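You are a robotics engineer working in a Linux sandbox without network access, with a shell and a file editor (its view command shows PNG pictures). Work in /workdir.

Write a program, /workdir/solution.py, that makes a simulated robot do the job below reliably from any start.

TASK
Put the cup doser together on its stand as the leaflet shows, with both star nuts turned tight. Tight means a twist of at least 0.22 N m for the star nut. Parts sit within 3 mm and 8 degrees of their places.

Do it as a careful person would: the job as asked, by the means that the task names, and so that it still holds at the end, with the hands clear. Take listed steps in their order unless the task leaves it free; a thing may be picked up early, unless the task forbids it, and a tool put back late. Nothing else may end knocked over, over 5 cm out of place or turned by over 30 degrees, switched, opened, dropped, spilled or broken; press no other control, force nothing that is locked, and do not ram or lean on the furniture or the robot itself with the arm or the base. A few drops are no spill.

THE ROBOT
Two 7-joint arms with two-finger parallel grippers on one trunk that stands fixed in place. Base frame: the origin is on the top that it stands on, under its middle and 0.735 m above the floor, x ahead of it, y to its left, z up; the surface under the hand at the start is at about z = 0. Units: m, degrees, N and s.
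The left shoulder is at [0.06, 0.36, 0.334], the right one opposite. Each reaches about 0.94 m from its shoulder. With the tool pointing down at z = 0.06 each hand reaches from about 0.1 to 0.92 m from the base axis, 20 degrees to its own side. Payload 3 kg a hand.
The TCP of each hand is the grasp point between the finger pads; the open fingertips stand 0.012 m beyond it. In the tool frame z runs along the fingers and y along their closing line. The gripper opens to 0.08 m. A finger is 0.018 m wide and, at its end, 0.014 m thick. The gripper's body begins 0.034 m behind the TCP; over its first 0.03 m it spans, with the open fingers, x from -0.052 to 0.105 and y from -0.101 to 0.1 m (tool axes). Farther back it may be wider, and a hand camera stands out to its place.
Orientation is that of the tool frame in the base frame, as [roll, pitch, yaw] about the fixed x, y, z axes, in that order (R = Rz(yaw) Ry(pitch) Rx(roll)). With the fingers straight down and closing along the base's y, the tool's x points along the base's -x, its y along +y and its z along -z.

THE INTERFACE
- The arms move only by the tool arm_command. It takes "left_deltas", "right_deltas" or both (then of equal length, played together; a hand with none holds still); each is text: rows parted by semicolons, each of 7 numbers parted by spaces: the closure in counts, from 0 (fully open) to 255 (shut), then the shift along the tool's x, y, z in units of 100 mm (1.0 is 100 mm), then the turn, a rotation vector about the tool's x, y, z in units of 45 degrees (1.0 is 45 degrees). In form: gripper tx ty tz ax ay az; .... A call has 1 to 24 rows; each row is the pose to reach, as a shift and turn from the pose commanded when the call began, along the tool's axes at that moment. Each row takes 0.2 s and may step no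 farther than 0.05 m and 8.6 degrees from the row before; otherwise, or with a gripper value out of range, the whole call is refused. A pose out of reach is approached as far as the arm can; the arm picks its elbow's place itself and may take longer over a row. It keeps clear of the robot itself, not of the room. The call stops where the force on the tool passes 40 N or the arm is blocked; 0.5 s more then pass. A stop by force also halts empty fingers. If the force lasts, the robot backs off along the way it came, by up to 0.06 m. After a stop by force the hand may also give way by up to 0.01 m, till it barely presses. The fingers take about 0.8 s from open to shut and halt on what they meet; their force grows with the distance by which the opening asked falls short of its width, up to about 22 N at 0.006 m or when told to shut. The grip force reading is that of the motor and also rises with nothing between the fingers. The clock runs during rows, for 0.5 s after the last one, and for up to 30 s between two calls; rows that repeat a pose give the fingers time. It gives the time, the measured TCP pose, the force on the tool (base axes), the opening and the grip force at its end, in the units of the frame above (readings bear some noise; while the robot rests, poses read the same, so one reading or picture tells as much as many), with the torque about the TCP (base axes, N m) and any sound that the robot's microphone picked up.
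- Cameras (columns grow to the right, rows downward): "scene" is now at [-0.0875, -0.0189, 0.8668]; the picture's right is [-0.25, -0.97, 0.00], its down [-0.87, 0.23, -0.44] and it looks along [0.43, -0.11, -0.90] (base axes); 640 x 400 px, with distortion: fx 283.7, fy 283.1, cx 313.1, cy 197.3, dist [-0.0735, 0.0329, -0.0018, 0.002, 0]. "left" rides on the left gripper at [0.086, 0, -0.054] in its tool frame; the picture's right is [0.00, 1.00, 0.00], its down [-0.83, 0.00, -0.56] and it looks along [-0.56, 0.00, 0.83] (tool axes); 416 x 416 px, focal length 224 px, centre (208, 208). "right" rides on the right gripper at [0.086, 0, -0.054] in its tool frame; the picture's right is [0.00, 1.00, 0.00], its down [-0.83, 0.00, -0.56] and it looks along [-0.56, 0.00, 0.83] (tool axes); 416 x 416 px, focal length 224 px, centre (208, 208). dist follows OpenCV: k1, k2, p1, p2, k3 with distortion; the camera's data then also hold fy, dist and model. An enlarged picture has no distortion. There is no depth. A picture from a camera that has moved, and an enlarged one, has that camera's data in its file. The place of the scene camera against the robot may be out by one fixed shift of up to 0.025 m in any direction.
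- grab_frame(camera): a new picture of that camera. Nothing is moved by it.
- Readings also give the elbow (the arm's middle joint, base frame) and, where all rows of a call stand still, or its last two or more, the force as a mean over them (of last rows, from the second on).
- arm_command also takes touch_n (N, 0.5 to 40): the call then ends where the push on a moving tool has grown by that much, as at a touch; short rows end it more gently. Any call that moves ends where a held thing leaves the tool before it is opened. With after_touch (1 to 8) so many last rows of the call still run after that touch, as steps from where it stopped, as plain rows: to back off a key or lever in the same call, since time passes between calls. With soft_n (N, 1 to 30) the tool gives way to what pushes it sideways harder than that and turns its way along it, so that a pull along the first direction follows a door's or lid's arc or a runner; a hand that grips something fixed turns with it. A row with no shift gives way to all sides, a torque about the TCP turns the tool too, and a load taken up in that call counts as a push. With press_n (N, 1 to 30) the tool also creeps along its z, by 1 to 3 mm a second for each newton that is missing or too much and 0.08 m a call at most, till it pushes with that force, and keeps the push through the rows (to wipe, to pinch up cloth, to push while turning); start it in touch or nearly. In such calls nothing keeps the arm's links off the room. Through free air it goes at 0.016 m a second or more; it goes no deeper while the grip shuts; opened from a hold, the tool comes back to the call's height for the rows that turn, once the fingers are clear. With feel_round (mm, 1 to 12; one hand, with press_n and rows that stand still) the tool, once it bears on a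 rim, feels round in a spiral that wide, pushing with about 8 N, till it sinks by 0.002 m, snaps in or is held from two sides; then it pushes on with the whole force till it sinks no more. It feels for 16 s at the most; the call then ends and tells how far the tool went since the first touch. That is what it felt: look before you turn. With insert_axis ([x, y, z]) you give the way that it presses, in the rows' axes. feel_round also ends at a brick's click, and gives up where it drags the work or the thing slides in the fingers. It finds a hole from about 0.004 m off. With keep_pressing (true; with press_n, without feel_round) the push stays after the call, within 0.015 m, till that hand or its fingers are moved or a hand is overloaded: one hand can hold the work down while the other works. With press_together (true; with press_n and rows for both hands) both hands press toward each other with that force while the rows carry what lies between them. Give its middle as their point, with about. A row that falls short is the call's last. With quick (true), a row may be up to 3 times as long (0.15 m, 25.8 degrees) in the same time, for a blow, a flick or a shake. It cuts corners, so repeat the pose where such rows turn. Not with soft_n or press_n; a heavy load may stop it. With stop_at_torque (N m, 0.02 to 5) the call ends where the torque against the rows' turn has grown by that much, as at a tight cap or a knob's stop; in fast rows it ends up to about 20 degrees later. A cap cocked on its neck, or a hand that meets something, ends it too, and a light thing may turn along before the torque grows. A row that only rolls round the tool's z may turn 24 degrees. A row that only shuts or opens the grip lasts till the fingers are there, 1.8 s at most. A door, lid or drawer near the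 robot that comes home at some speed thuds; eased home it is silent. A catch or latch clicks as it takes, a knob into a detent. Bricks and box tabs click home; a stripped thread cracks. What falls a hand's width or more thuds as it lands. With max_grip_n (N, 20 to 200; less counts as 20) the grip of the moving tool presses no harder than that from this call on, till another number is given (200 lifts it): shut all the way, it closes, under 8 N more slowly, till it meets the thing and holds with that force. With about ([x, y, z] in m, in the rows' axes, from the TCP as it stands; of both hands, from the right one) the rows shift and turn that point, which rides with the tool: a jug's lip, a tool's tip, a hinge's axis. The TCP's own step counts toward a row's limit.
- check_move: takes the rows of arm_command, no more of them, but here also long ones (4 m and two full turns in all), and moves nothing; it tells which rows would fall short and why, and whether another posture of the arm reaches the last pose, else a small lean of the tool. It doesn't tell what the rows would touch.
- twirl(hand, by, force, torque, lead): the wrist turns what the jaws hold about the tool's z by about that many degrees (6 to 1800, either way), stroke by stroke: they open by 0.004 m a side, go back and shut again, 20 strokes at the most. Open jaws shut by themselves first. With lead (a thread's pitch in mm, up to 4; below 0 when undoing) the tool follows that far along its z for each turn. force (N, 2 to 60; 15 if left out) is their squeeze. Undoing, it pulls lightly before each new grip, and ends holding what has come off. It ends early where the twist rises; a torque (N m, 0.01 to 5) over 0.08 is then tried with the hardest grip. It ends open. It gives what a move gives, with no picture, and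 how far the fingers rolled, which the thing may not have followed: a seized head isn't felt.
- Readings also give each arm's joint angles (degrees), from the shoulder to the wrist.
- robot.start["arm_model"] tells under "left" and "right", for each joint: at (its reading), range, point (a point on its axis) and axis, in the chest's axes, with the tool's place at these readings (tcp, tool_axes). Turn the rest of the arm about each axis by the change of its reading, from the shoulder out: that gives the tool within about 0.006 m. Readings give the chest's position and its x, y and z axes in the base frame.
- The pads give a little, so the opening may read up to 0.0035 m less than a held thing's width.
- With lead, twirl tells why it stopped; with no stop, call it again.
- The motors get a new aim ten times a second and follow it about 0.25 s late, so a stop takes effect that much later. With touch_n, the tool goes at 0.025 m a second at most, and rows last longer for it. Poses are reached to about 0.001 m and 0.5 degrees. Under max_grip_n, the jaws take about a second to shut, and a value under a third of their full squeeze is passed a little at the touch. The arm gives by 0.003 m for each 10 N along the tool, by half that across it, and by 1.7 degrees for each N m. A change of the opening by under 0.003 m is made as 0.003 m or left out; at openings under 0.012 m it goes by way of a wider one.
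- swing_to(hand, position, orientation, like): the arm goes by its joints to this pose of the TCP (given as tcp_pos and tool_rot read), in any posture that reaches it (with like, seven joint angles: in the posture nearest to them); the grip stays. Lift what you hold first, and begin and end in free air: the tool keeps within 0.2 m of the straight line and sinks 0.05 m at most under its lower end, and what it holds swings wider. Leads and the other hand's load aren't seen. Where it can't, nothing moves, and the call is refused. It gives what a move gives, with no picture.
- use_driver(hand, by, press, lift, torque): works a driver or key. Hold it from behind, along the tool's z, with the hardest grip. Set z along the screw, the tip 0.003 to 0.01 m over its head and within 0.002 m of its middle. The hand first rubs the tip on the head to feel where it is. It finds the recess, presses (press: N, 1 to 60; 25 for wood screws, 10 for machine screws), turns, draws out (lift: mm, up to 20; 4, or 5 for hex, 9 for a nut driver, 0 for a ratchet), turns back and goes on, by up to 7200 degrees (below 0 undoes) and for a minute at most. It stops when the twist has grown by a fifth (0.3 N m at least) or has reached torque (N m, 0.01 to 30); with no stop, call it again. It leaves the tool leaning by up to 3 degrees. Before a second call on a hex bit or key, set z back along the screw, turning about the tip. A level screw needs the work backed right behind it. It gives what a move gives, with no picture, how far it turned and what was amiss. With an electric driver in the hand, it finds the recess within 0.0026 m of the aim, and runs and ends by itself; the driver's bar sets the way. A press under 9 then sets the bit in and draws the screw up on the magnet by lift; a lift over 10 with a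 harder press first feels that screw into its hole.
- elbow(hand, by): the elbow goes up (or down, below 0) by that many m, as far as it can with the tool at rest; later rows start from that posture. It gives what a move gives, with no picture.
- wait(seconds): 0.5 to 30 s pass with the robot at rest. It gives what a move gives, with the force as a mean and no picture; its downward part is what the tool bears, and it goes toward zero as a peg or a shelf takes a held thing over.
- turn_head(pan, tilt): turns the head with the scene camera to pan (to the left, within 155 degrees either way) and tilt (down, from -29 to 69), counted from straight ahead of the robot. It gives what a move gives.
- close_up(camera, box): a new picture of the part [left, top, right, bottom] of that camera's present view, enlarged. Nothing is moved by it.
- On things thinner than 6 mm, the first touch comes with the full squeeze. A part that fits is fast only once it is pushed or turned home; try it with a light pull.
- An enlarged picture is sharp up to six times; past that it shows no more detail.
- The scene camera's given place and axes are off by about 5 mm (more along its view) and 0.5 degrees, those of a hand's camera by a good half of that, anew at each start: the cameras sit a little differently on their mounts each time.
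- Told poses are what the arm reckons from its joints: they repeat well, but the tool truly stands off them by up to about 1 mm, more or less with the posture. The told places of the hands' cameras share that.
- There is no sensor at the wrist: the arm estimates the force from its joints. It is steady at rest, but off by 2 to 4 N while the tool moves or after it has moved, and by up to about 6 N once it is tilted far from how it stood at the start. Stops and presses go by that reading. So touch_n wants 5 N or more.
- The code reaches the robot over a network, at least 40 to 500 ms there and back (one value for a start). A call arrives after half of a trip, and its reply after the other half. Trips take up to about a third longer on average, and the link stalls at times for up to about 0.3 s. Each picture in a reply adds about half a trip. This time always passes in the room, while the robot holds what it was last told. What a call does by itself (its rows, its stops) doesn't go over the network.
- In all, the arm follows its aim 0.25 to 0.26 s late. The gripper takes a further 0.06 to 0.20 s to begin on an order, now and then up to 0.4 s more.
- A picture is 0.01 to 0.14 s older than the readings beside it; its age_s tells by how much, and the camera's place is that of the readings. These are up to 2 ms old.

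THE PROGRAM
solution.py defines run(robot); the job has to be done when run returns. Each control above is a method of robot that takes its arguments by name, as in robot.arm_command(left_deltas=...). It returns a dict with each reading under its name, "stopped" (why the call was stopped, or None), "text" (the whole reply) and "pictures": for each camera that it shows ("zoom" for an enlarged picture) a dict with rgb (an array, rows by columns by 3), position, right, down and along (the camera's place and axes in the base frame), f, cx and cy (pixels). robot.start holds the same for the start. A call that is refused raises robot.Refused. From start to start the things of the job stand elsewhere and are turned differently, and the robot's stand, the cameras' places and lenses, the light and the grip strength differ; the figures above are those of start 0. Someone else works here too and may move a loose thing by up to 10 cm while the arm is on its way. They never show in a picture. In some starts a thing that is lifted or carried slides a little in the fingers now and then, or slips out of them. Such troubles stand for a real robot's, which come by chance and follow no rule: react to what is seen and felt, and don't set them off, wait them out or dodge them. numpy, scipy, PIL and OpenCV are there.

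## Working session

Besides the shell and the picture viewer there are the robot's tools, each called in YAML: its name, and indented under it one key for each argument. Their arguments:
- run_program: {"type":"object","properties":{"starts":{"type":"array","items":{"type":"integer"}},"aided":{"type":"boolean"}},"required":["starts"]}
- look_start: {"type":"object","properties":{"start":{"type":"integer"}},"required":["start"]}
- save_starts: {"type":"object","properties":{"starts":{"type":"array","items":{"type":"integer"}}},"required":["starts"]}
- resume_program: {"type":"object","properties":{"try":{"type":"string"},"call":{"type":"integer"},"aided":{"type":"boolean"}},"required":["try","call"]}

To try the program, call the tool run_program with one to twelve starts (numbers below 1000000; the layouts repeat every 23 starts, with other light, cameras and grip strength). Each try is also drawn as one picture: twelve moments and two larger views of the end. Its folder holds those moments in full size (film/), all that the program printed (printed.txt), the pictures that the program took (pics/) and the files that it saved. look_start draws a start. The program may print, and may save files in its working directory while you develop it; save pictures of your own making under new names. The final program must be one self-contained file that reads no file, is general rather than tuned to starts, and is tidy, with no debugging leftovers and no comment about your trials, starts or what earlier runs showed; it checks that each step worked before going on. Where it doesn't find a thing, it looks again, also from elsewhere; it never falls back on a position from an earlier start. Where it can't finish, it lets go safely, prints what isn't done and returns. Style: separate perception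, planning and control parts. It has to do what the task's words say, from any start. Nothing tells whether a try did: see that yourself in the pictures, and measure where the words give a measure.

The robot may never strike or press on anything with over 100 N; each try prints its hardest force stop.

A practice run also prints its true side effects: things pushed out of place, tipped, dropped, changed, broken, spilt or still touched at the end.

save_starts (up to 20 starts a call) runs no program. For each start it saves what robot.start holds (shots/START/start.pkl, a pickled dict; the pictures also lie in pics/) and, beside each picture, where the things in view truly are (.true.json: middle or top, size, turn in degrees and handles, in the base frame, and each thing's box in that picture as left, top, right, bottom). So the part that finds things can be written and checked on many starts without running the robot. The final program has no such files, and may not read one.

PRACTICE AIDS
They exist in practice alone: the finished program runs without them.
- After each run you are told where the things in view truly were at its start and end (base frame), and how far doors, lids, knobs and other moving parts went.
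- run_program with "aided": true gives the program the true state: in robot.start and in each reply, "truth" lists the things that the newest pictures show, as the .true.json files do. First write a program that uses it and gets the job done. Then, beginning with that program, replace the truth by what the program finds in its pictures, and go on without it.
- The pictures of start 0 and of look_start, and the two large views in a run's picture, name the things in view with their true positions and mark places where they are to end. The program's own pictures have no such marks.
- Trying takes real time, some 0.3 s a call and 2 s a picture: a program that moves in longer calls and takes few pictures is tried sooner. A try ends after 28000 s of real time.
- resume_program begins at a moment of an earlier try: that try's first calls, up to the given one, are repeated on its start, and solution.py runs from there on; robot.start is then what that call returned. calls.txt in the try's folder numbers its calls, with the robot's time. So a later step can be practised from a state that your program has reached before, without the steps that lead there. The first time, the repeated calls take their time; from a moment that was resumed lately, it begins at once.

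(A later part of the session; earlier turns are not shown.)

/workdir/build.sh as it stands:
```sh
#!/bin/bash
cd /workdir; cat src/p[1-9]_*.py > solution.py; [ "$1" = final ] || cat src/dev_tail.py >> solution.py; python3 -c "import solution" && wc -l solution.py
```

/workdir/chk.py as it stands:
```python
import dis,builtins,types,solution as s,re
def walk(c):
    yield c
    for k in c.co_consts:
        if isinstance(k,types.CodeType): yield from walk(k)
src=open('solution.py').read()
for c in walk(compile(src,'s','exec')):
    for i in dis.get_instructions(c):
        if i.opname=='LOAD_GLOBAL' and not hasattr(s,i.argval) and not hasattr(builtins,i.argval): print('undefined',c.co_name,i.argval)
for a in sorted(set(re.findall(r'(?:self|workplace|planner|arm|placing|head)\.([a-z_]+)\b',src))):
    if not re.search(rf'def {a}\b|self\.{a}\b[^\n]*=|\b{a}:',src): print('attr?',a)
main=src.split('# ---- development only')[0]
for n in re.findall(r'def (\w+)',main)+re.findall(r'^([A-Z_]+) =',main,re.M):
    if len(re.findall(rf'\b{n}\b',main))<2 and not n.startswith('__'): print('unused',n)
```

```bash
cd /workdir && sed -n 1,300p src/p5_task.py
```

```text
# --------------------------------------------------------------------------------------
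# The job
# --------------------------------------------------------------------------------------

@dataclass
class Placing:
    """A load that is lined up over its seat."""
    arm: Arm
    seat: Seat
    above: np.ndarray   # the tool's pose above the stand
    seated: float       # the tool's height with the part home
    short: float        # by how much the hand has to stay above that
    firm: bool = False  # whether the part was felt to be home: pressed down to its level, or screwed tight
    slipped: bool = False


class Job:
    ATTEMPTS = 8
    THREAD_PITCH = 1.25
    TORQUE = 0.4
    TOLERANCE = 2.8 * MM
    SPRING = 22 * MM    # how far the arm may give under a firm push
    # Where the hands look for missing parts: first where the robot hides the table from its head, then all over.
    LOOKOUTS = [(0.25, -0.7), (0.25, 0.7), (0.1, 0.0), (0.05, -0.2), (0.05, 0.2), (0.55, -0.7), (0.55, 0.7),
                *itertools.product((0.3, 0.6), (0.25, 0.0, -0.3))]
    # Shifts toward the camera's side for each try at a seat; that is the direction which a picture tells least well.
    NUDGES = np.array([-0.3, -1.1, 0.5]) * MM

    def __init__(self, robot):
        self.link = Link(robot)
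        self.arms = {side: Arm(self.link, side) for side in ('left', 'right')}
        self.head = Head(self.link)
        self.workplace = Workplace()
        self.planner = Planner(self.workplace, self.arms)
        self.placing = None
        self.drops = []         # where parts have got lost since the last stocktaking
        self.wary = False       # whether parts that turn up are to be checked from nearby
        self.cleared = set()    # loose parts that need not or cannot be moved out of the way
        self.doubts = []

    # Getting about

    def travel(self, arm, way):
        """Brings an arm to the beginning of an approach. One that it cannot make is not chosen again."""
        self.park(*(other for other in self.arms.values() if other is not arm))
        self.planner.dead_ends.append((arm, way.poses[0]))
        if not self.swing(arm, way.posture):
            self.park(arm)
            if not self.swing(arm, way.posture):
                raise OutOfReach(f'there is no clear way for the {arm.side} arm')
        if not arm.can_follow(way.poses):
            arm.straighten(way.posture)
            if not arm.can_follow(way.poses):
                raise OutOfReach(f'the {arm.side} hand cannot go in that way')
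        self.planner.dead_ends.pop()

    def swing(self, arm, posture):
        """Swings an arm to a posture. Tells whether there was a clear way."""
        stops = route(arm.chain, self.workplace.space(), arm.joints, posture, arm.riders)
        return stops is not None and arm.swing(stops)

    def park(self, *arms):
        for arm in arms:
            if not arm.parked:
                if not self.swing(arm, PARKED):
                    arm.retreat()
                arm.straighten(PARKED)

    def withdraw(self):
        """Lifts the hands out from between the things on the table."""
        for arm in self.arms.values():
            tool, space = arm.pose, self.workplace.space()
            rise = next((rise for rise in np.arange(0, 0.14, 0.01) if tool[2, 3] + rise > 0.11
                         and space.tool_gap(shift(z=rise) @ tool, arm.riders, 0.03) > 0.015), 0.02)
            if rise > 0:
                arm.move(shift(z=rise) @ tool, touch_n=20)

    # Looking

    def survey(self):
        """Finds the stand and the leaflets, and measures the head's camera and one hand's against the stand."""
        workplace, head = self.workplace, self.head
        self.park(*self.arms.values())
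        head.turn_to_next_view()
        overview = head.overview()
        found = find_stand(overview)
        if found is None:
            raise Setback('the stand was not found')
        seen = fit(head.close_up(overview.project(found.body.middle)), found.body,
                   Play((0.02, 0.02, 0.02), (0.3, 0.3, 5)), reach=6 * MM).body
        workplace.stand = rough = levelled(seen)
        overview = overview.seen_from(rough.pose @ inverse(seen.pose) @ overview.pose)
        leaflets = workplace.leaflets = find_leaflets(overview)
        workplace.sides = find_sides(overview, rough)
        workplace.far_edge = find_far_edge(overview, rough, workplace.sides)
        self.calibrate(self.arms['right' if rough.pose[1, 3] > -0.1 else 'left'])
        head.error = workplace.stand.pose @ inverse(seen.pose)
        workplace.leaflets = [body.moved(workplace.stand.pose @ inverse(rough.pose) @ body.pose) for body in leaflets]
        workplace.sides += (workplace.stand.pose - rough.pose)[1, 3]
        workplace.far_edge += (workplace.stand.pose - rough.pose)[0, 3]

    def calibrate(self, arm):
        """Measures how a hand's camera sits by rolling the hand over the stand."""
        workplace, way = self.workplace, self.planner.calibration(arm)
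        if way is None:
            raise Setback(f'the {arm.side} arm cannot reach the stand')
        self.travel(arm, way)
        views, stand = [], workplace.stand
        for index, pose in enumerate(way.poses[::3]):
            arm.go(*way.poses[max(0, 3 * index - 2):3 * index], pose)
            picture, others = arm.look(), workplace.bodies(workplace.stand) + [arm.fingers]
            rough = locate(picture, stand, Play((0.02, 0.02, 0.005), (0.5, 0.5, 5)), others, 0.05,
                           [stand.pose @ turn(z=yaw) for yaw in range(-2, 3)])
            views.append(fit(picture, rough.body, Play((0.005, 0.005, 0.005), (1, 1, 1)), others))
            if views[-1].support < 0.4:
                raise Setback('the stand was not where it had been seen')
            stand = levelled(views[-1].body)
        arm.mount, workplace.stand = calibrate(views, stand)

    def ready(self, side):
        arm = self.arms[side]
        if arm.mount is None:
            self.calibrate(arm)
        return arm

    def look_at(self, place, distance):
        """Brings a hand's camera to where it sees the table around a place. Gives that arm, or None."""
        view = self.planner.view(place, distance)
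        if view is None:
            return None
        arm = self.ready(view.side)
        self.travel(arm, view)
        return arm

    def zoom_in(self, arm, part, reach):
        """Finds a loose part, within `reach` of its place, in an enlarged picture."""
        around = np.vstack([part.surface + (*reach * unit(angle), 0) for angle in range(0, 360, 90)])
        return self.workplace.sight(arm.look(around), part, [arm.fingers], reach)

    def examine(self, part):
        """Looks at a loose part from nearby, and forgets it unless it is seen there."""
        arm = self.look_at(part.middle, 0.22) or self.look_at(part.middle, 0.32)
        seen = arm and self.zoom_in(arm, part, 0.015)
        if seen:
            part.pose = seen.pose
        else:
            self.workplace.loose.remove(part)

    def add_parts(self, parts):
        for part in parts:
            self.workplace.add(part, self.workplace.upset)
            if self.wary:
                self.examine(part)

    def take_stock(self):
        """Finds the loose parts, with the head and, while any is missing, with the hands' cameras."""
        workplace = self.workplace
        self.park(*self.arms.values())
        tiles = self.head.tiles()
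        workplace.loose = [part for part in workplace.loose if still_there(part, tiles, workplace.bodies(part))]
        self.add_parts(workplace.discover(tiles))
        views = []
        for x, y in self.drops + self.LOOKOUTS:
            place = np.array([x, np.clip(y, *workplace.sides + (0.13, -0.13)), 0])
            if arm := workplace.missing() and self.look_at(place, 0.32):
                picture, hiding = arm.look(), [arm.fingers]
                views.append((picture, hiding))
                self.add_parts(workplace.discover([picture], hiding))
        for view in views if workplace.upset else ():
            self.add_parts(workplace.discover_askew(*view))
        workplace.upset |= bool(workplace.missing())
        workplace.stale, self.wary, self.drops = False, True, []

    def review(self, arm, part):
        """Looks at a loose part and its neighbours from above, and checks that it is still there."""
        workplace, picture, hiding = self.workplace, arm.look(), [arm.fingers]
        gone = []
        for body in sorted(workplace.loose, key=lambda body: body is not part):
            if body is part or (apart(body.pose, part.pose)[0] < 0.2
                                and picture.edges(body, workplace.bodies(body) + hiding)[2] > 0.8):
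                seen = None if body in workplace.unsure else workplace.sight(picture, body, hiding, 0.015)
                seen = seen or self.zoom_in(arm, body, 0.015)
                if seen:
                    body.pose = seen.pose
                else:
                    gone.append(body)
        if gone:
            workplace.loose = [body for body in workplace.loose if body not in gone]
            count = len(workplace.loose) + len(gone)
            for found in workplace.discover_upright([picture], hiding):
                workplace.add(found, workplace.upset)
            if len(workplace.loose) < count:
                workplace.stale = True
                self.drops.append(gone[0].middle[:2])
        if part in gone:
            raise Setback(f'the {part.kind.name} is no longer where it was')

    def measure_load(self, arm, picture):
        """Finds how the part sits between the fingers now."""
        tool, part = arm.pose, arm.carried
        others = [arm.fingers] + self.workplace.fixtures()[1:]
        axes, pads = tool[:3, :3], apply(tool, (0, 0, 0.007))
        firm = fit(picture, part, Play((1 * MM, 1 * MM, 0.25 * MM), (0.15, 0.25, 1.5), axes, pads), others)
        loose = Play((0.008, 1 * MM, 0.008), (1, 10, 8), axes, pads)
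        slid = locate(picture, part, loose, others, 0.008)
        if max(firm.support, slid.support) < 0.55:
            slid = locate(picture, part, loose, others, 0.008,
                          [tool @ shift(z=0.007) @ turn(y=angle) @ shift(z=z * MM - 0.007) @ arm.load.pose
                           for angle in range(-48, 49, 6) for z in range(-12, 13, 4)])
        match = slid if slid.support > firm.support + 0.06 else firm
        arm.load = part.moved(inverse(tool) @ match.body.pose)
        return match.support > 0.35

    def sight_seat(self, arm, picture, seat, play):
        """Where a seat is, as this hand's camera sees it."""
        workplace = self.workplace
        base = workplace.base(seat)
        others = workplace.bodies(base) + [arm.fingers] + ([arm.carried] if arm.load else [])
        match = fit(picture, base, Play((play, play, 0.4 * MM), (0.05, 0.05, 1.5 if seat.on else 0.2)), others)
        if match.support < 0.3:
            return workplace.place(seat)
        workplace.take_sighting(seat, match.body)
        return match.body.pose @ seat.pose

    # Taking and putting down

    def take(self, part, plan):
        """Takes a loose part with the pick that `plan` gives for it. Gives the arm that holds it."""
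        looking = None
        for looks in range(5):
            pick = plan(part)
            if pick is None:
                raise Setback(f'the {part.kind.name} cannot be gripped where it lies')
            arm = self.ready(pick.way.side)
            arm.open(pick.grip.opening)
            there = arm is looking and close(arm.pose, pick.grip.poses[0], 0.02, 12)
            if not there:
                self.travel(arm, pick.way)
            if (there or looks == 2) and self.grip(arm, pick):
                return arm
            self.review(arm, part)
            looking = arm
        raise Setback(f'the {part.kind.name} could not be taken')

    def grip(self, arm, pick):
        """Goes down on a part, grips it and lifts it. Where that fails, the hand comes back up empty."""
        part, (above, near, around) = pick.part, pick.grip.poses
        seen = arm.move(above, near, touch_n=10) and self.zoom_in(arm, part, 5 * MM)
        blocked = not seen
        if seen:
            correction, expected, part.pose = seen.pose @ inverse(part.pose), part.pose, seen.pose
            if close(expected, seen.pose, 4 * MM, 8):
                near, around = correction @ near, correction @ around
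                blocked = not arm.move(near, around, step=0.005, touch_n=8)
                if not blocked and arm.seize(part, pick.grip.width):
                    self.workplace.loose.remove(part)
                    arm.go(shift(z=3 * MM) @ around, shift(z=3 * MM) @ near, above)
                    return True
        if blocked:
            self.planner.dead_ends.append((arm, above))
        arm.open(pick.grip.opening)
        arm.go(near, above)
        return False

    def put_down(self, arm, seat):
        way = self.planner.set_down(arm, seat)
        if way is None:
            raise Setback(f'there is no free spot for the {arm.load.kind.name}')
        self.travel(arm, way)
        if arm.move(way.poses[1], touch_n=10):
            arm.move(shift(z=-3 * MM) @ way.poses[2], step=0.0015, touch_n=5)
        part = arm.carried
        arm.open(arm.width + 0.014)
        self.workplace.add(at_rest(part), unsure=lean(part.pose) > 6)
        self.cleared.add(self.workplace.loose[-1])
        arm.go(way.poses[0])

    def relocate(self, part, seat):
        """Stands a part that cannot be brought to its seat as it lies on a free spot."""
        arm = self.take(part, self.planner.any_pick)
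        self.measure_load(arm, arm.look(arm.carried.surface))
        self.put_down(arm, seat)

    def clear_ahead(self):
        """Brings the stock up to date, and moves those parts away that would get in the way."""
        workplace = self.workplace
        if workplace.stale:
            self.take_stock()
        for part in [part for part in workplace.loose if part not in self.cleared]:
            if part in workplace.loose and self.planner.in_the_way(part) and self.planner.any_pick(part):
                self.relocate(part, last_seat(part.kind))
            self.cleared.add(part)

    def make_room(self, part):
        """Has a closer look at a part that cannot be gripped, and moves its nearest neighbour away."""
        loose = self.workplace.loose
        self.examine(part)
        if part in loose and not self.planner.any_pick(part):
```

```bash
cd /workdir && sed -n 301,598p src/p5_task.py
```

```text
            distances = {other: np.linalg.norm(other.middle - part.middle) - other.shape.radius for other in loose}
            for other in sorted(loose, key=distances.get):
                if other is not part and distances[other] < 0.1 and self.planner.any_pick(other):
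                    return self.relocate(other, last_seat(other.kind))
        return None

    def fetch(self, seat):
        """Gets a part for a seat into a hand that can bring it there."""
        workplace, planner = self.workplace, self.planner
        workplace.stale |= not any(part.kind is seat.kind for part in workplace.loose)
        self.clear_ahead()
        for moved in range(6):
            parts = [part for part in workplace.loose if part.kind is seat.kind]
            if not parts:
                raise Failure(f'no {seat.kind.name} was found')
            pick, makeshift = cheapest(planner.direct_pick(part, seat) for part in parts), None
            if pick is None or (pick.way.cost > AWKWARD and not moved):
                makeshift = cheapest(planner.any_pick(part) for part in parts)
            if pick and not (makeshift and makeshift.cost + 12 < pick.way.cost):
                return self.take(pick.part, lambda part: planner.direct_pick(part, seat))
            if makeshift is None:
                self.make_room(parts[0])
                raise Setback(f'the {seat.kind.name} cannot be gripped where it lies')
            self.relocate(makeshift.part, seat)
        raise Setback(f'the {seat.kind.name} could not be stood where it can be fitted from')

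    # Fitting

    def aim(self, arm, seat, play):
        """Looks at the load and its seat in one picture; gives the tool's pose that would seat it."""
        mouth = apply(self.workplace.place(seat), at_height(0.04 * unit(np.arange(0, 360, 45)), seat.depth))
        picture = arm.look(np.vstack([arm.carried.surface, mouth]) if seat.on else None)
        if not self.measure_load(arm, picture):
            return None
        place = self.sight_seat(arm, picture, seat, play)
        twist = heading(inverse(place) @ arm.carried.pose)
        if seat.kind.symmetry and seat.kind is not NUT:
            twist = np.round(twist * seat.kind.symmetry / 360) * 360 / seat.kind.symmetry
        return place @ turn(z=twist) @ inverse(arm.load.pose)

    def line_up(self, arm, seat, nudge):
        """Brings the load just over its seat."""
        for _ in range(3):
            held = arm.load.pose
            way = held_squarely(arm.load) and self.planner.fitting(arm, seat, held, self.workplace.space())
            if not way:
                break
            place = self.workplace.place(seat)[2, 3]
            short = (way.poses[2] @ held)[2, 3] - place
            placing = self.placing = Placing(arm, seat, way.poses[0], way.poses[2][2, 3] - short, short)
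            self.travel(arm, way)
            seated = self.aim(arm, seat, 1.5 * MM)
            if seated is None:
                break
            if close(held, arm.load.pose, 2.5 * MM, 2.5):
                placing.above = at_level(seated, arm.height)
                arm.go(placing.above, shift(z=seat.depth + 3 * MM) @ seated, touch_n=10)
                seated = self.aim(arm, seat, 0.6 * MM)
                if seated is not None and close(held, arm.load.pose, 3.5 * MM, 3.5):
                    arm.settle(shift(z=seat.depth + 2 * MM) @ seated @ shift(nudge))
                    placing.seated = seated[2, 3]
                    return placing
                arm.go(placing.above)
        name, self.placing = arm.load.kind.name, None
        self.put_down(arm, seat)
        raise Setback(f'the {name} has to be gripped anew')

    def enter(self, placing, feel):
        """Lowers the load into the mouth of its seat; with `feel`, it feels for the way. Tells whether it went in."""
        arm, seat = placing.arm, placing.seat
        mouth = placing.seated + seat.depth
        entered = mouth - (3.5 if seat.on else 5.5) * MM
        arm.push_down(mouth - 8 * MM, 1 * MM, 6)
        if feel and arm.height > entered:
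            arm.feel_way_in()
        return arm.height < entered

    def slide_home(self, placing):
        """Pushes the load down its shaft or hole. Tells whether it went far enough to be let go."""
        arm, seat = placing.arm, placing.seat
        lowest = placing.seated + placing.short
        if seat.on:
            self.centre_disc(arm, seat)
        goal, step, force = (lowest - self.SPRING, 2 * MM, 22) if seat.kind.push_fit else (lowest, 3 * MM, 14)
        arm.push_down(goal, step, force)
        if seat.kind is CUP:
            return arm.height < lowest + 3 * MM
        if arm.height > lowest + 5 * MM:
            axis = self.workplace.base(seat).pose if seat.on else self.workplace.place(seat)
            arm.push_down(max(goal, arm.height - 0.02), 1 * MM, force + 6, sway_about=axis)
            arm.push_down(goal, step, force + 6)
        placing.firm = arm.height < placing.seated + 1 * MM
        return arm.height < (placing.seated + seat.depth - 8 * MM if seat.kind.push_fit else lowest + 8 * MM)

    def centre_disc(self, arm, seat):
        """Turns a disc, by the part in its hole, to the middle of its play on the shaft."""
        stand = self.workplace.stand.pose
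        x, y, _ = apply(inverse(stand), arm.carried.pose[:3, 3])
        error = (np.degrees(np.arctan2(y, x)) + 30) % 60 - 30
        if abs(error) > 0.7:
            arm.move(stand @ turn(z=-error) @ inverse(stand) @ arm.commanded, step=0.001, touch_n=6)

    def press_home(self, placing, height):
        """Presses a part that stands up to `height` too high down by its rim, with the fingertips."""
        arm, seat = placing.arm, placing.seat
        place = self.workplace.place(seat)
        on_rim = place[2, 3] + seat.kind.shape.height + FINGERTIP
        arm.go(at_level(arm.commanded, on_rim + height + 6 * MM))
        arm.go(shift(*place[:2, 3] - arm.commanded[:2, 3]) @ arm.commanded)
        arm.open(seat.kind.width - (16 if seat.on else 9) * MM)
        goal = placing.seated + placing.short if placing.short > 1 * MM else on_rim - self.SPRING
        arm.push_down(goal, 2 * MM, 28 if seat.kind.push_fit else 18)
        placing.firm = arm.height < on_rim + 2 * MM
        arm.rise_to(on_rim + height + 6 * MM)
        arm.open(seat.kind.width + 2 * RELEASE)

    def screw_on(self, placing):
        """Sets a nut on its stud and starts it on the thread. Tells whether it has caught."""
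        arm = placing.arm
        arm.push_down(placing.seated + placing.seat.depth - 8 * MM, 1 * MM, 6)
        return arm.start_thread(FIRST_TURN)

    def tighten(self, placing):
        """Runs the nut between the fingers down its stud, until the twist reaches the torque."""
        arm = placing.arm
        for _ in range(6):
            stop = arm.twirl(600, self.THREAD_PITCH, self.TORQUE) or ''
            placing.firm = 'rose to the torque' in stop
            if stop:
                break
            # The fingertips must stay above the scraper, which they sweep over.
            if arm.height < placing.seated + 1.5 * MM:
                arm.rise_to(placing.seated + 2 * MM)
        arm.open(NUT.width + 0.014)

    def retighten(self, placing, height):
        """Goes down on a nut that is already on its stud, and tightens it."""
        arm, place = placing.arm, self.workplace.place(placing.seat)
        arm.open(NUT.width + 0.014)
        arm.go(shift(*place[:2, 3] - arm.commanded[:2, 3]) @ arm.commanded)
        arm.go(at_level(arm.commanded, placing.seated + max(height, 0)), step=0.005, touch_n=10)
        self.tighten(placing)

    def height_over_seat(self, arm, seat, plainly=False):
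        """Looks how far above its place a part stands; None if it is not to be seen there, or not `plainly`."""
        workplace, picture = self.workplace, arm.look()
        place = self.sight_seat(arm, picture, seat, 1 * MM)
        expected = part_at(seat.kind, place)
        others = workplace.bodies(expected) + [arm.fingers]
        starts = [shift(z=z) @ place @ turn(z=twist) for z in np.arange(0, seat.depth + 0.004, 0.004)
                  for twist in (range(0, 60, 15) if seat.kind is NUT else [0])]
        play = Play((0.4 * MM, 0.4 * MM, 0.01), (0.5, 0.5, 10))
        matches = [match for match in (fit(picture, expected.moved(start), play, others) for start in starts)
                   if match.support > 0.3 and match.body.pose[2, 3] > place[2, 3] - 6 * MM
                   and (not plainly or match.support > 0.42 and match.colour > 0.5 * seat.kind.share)]
        if not matches:
            return None
        match = max(matches, key=lambda match: match.support)
        twist = heading(inverse(place) @ match.body.pose) if seat.kind.symmetry else 0
        workplace.fill(seat, twist)
        return match.body.pose[2, 3] - place[2, 3]

    def hover(self, placing):
        """Brings the hand that placed a part back above it."""
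        arm = placing.arm
        if np.hypot(*(arm.pose - placing.above)[:2, 3]) < 0.03:
            return arm.rise_to(placing.above[2, 3])
        way = approach(arm.side, self.workplace.space(), [placing.above])
        if way is None:
            raise Setback(f'the {arm.side} hand cannot get back to the {placing.seat.kind.name}')
        return self.travel(arm, way)

    def inspect(self, placing):
        """How far above its place a placed part stands. One that is not seen there is looked for on the table."""
        seat, workplace = placing.seat, self.workplace
        workplace.questioned = None
        self.hover(placing)
        height = self.height_over_seat(placing.arm, seat, plainly=placing.slipped)
        if height is None:
            workplace.questioned, workplace.upset = seat, True
            self.take_stock()
            found = seat.kind not in workplace.missing()
            workplace.questioned, placing.slipped = None, False
            if found:
                del workplace.fitted[seat]
                raise Setback(f'the {seat.kind.name} lies beside its seat')
            self.hover(placing)
            height = self.height_over_seat(placing.arm, seat)
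        return height

    def confirm(self, placing):
        """Looks whether a part has gone all the way down, and presses or screws it home if it has not."""
        kind = placing.seat.kind
        for repairs in range(4):
            height, fast = self.inspect(placing), placing.firm or kind is not NUT
            if height is None and fast:
                self.doubts.append(f'the {kind.name} was not seen in its place')
                return
            height = height or 0
            trusted = placing.firm and (repairs or not (kind.push_fit or kind is NUT))
            allowed = max(self.TOLERANCE * (2 if trusted else 1), placing.short - kind.overlap)
            if fast and height < allowed:
                return
            if repairs < 3:
                (self.retighten if kind is NUT else self.press_home)(placing, height)
        raise Failure(f'the {kind.name} does not go home')

    def insert(self, arm, seat):
        """Sets the load in its seat, aiming anew each time that it catches."""
        for tries, nudge in enumerate(self.NUDGES, 1):
            placing = self.line_up(arm, seat, nudge)
            if seat.kind is NUT:
                if self.screw_on(placing):
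                    return placing
            elif self.enter(placing, feel=tries == len(self.NUDGES)) and self.slide_home(placing):
                return placing
            arm.rise_to(placing.above[2, 3])
        raise Setback(f'the {seat.kind.name} did not go in')

    def place_part(self, seat):
        """Fetches a part, sets it in its seat and lets go of it."""
        self.placing = None
        arm = next((arm for arm in self.arms.values() if arm.load), None)
        if arm and arm.load.kind is not seat.kind:
            self.put_down(arm, last_seat(arm.load.kind))
        if not (arm and arm.load):
            arm = self.fetch(seat)
        placing = self.insert(arm, seat)
        self.workplace.fill(seat)
        if seat.kind is NUT:
            self.tighten(placing)
        else:
            height = arm.height - placing.seated
            arm.open(seat.kind.width + 2 * RELEASE)
            if seat.kind.push_fit:
                self.press_home(placing, height + 6 * MM)

    def fit_part(self, seat):
        """Puts a part in its seat and checks it. One that slips out right over its seat may have dropped into it."""
        if seat not in self.workplace.fitted:
            try:
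                self.place_part(seat)
            except Slip as slip:
                if self.placing is None or np.hypot(*slip.place - self.placing.above[:2, 3]) > 0.015:
                    raise
                self.placing.slipped = True
                self.drops.append(slip.place)
                self.workplace.fill(seat)
                self.placing.arm.open(seat.kind.width + 2 * RELEASE)
        self.confirm(self.placing)
        self.planner.dead_ends.clear()

    # The whole

    def persist(self, step, *arguments):
        """Runs a step, and again after a setback, until it works or the attempts are used up."""
        spent, last = 0, None
        while True:
            try:
                if spent:
                    self.withdraw()
                return step(*arguments)
            except Setback as setback:
                if isinstance(setback, Slip):
                    self.workplace.stale = self.workplace.upset = True
                    self.drops.append(setback.place)
                if str(setback) == last and not isinstance(setback, OutOfReach):
                    self.planner.dead_ends.clear()
                spent, last = spent + setback.weight, str(setback)
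                if spent >= self.ATTEMPTS:
                    raise
                print(f'Trying again: {setback}.')

    def leave(self):
        for arm in self.arms.values():
            if arm.load:
                self.put_down(arm, last_seat(arm.load.kind))
        self.park(*self.arms.values())

    def run(self):
        try:
            self.persist(self.survey)
            self.persist(self.clear_ahead)
            for seat in SEATS:
                self.persist(self.fit_part, seat)
            print(f'All is fitted, but {" and ".join(self.doubts)}.' if self.doubts else 'The cup doser is assembled.')
        except Setback as setback:
            left = ', '.join(seat.kind.name for seat in SEATS if seat not in self.workplace.fitted)
            print(f'Not finished: {setback}. Still to be fitted: {left}.')
        try:
            self.withdraw()
            self.persist(self.leave)
        except Setback as setback:
            print(f'The arms could not be parked: {setback}.')


def run(robot):
    Job(robot).run()
```

```bash
cd /workdir && diff -rq src src_035; ./build.sh final && python3 chk.py; awk 'length>120' solution.py | wc -l; grep -n "open(\|pickle\|truth\|import " solution.py | grep -v "arm.open\|def open" ; cp solution.py solution_036.py
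```

```text
2445 solution.py
0
7:import copy
8:import functools
9:import itertools
10:from dataclasses import dataclass
12:import cv2
13:import numpy as np
14:from scipy.optimize import least_squares
15:from scipy.spatial import cKDTree
16:from scipy.spatial.transform import Rotation
```

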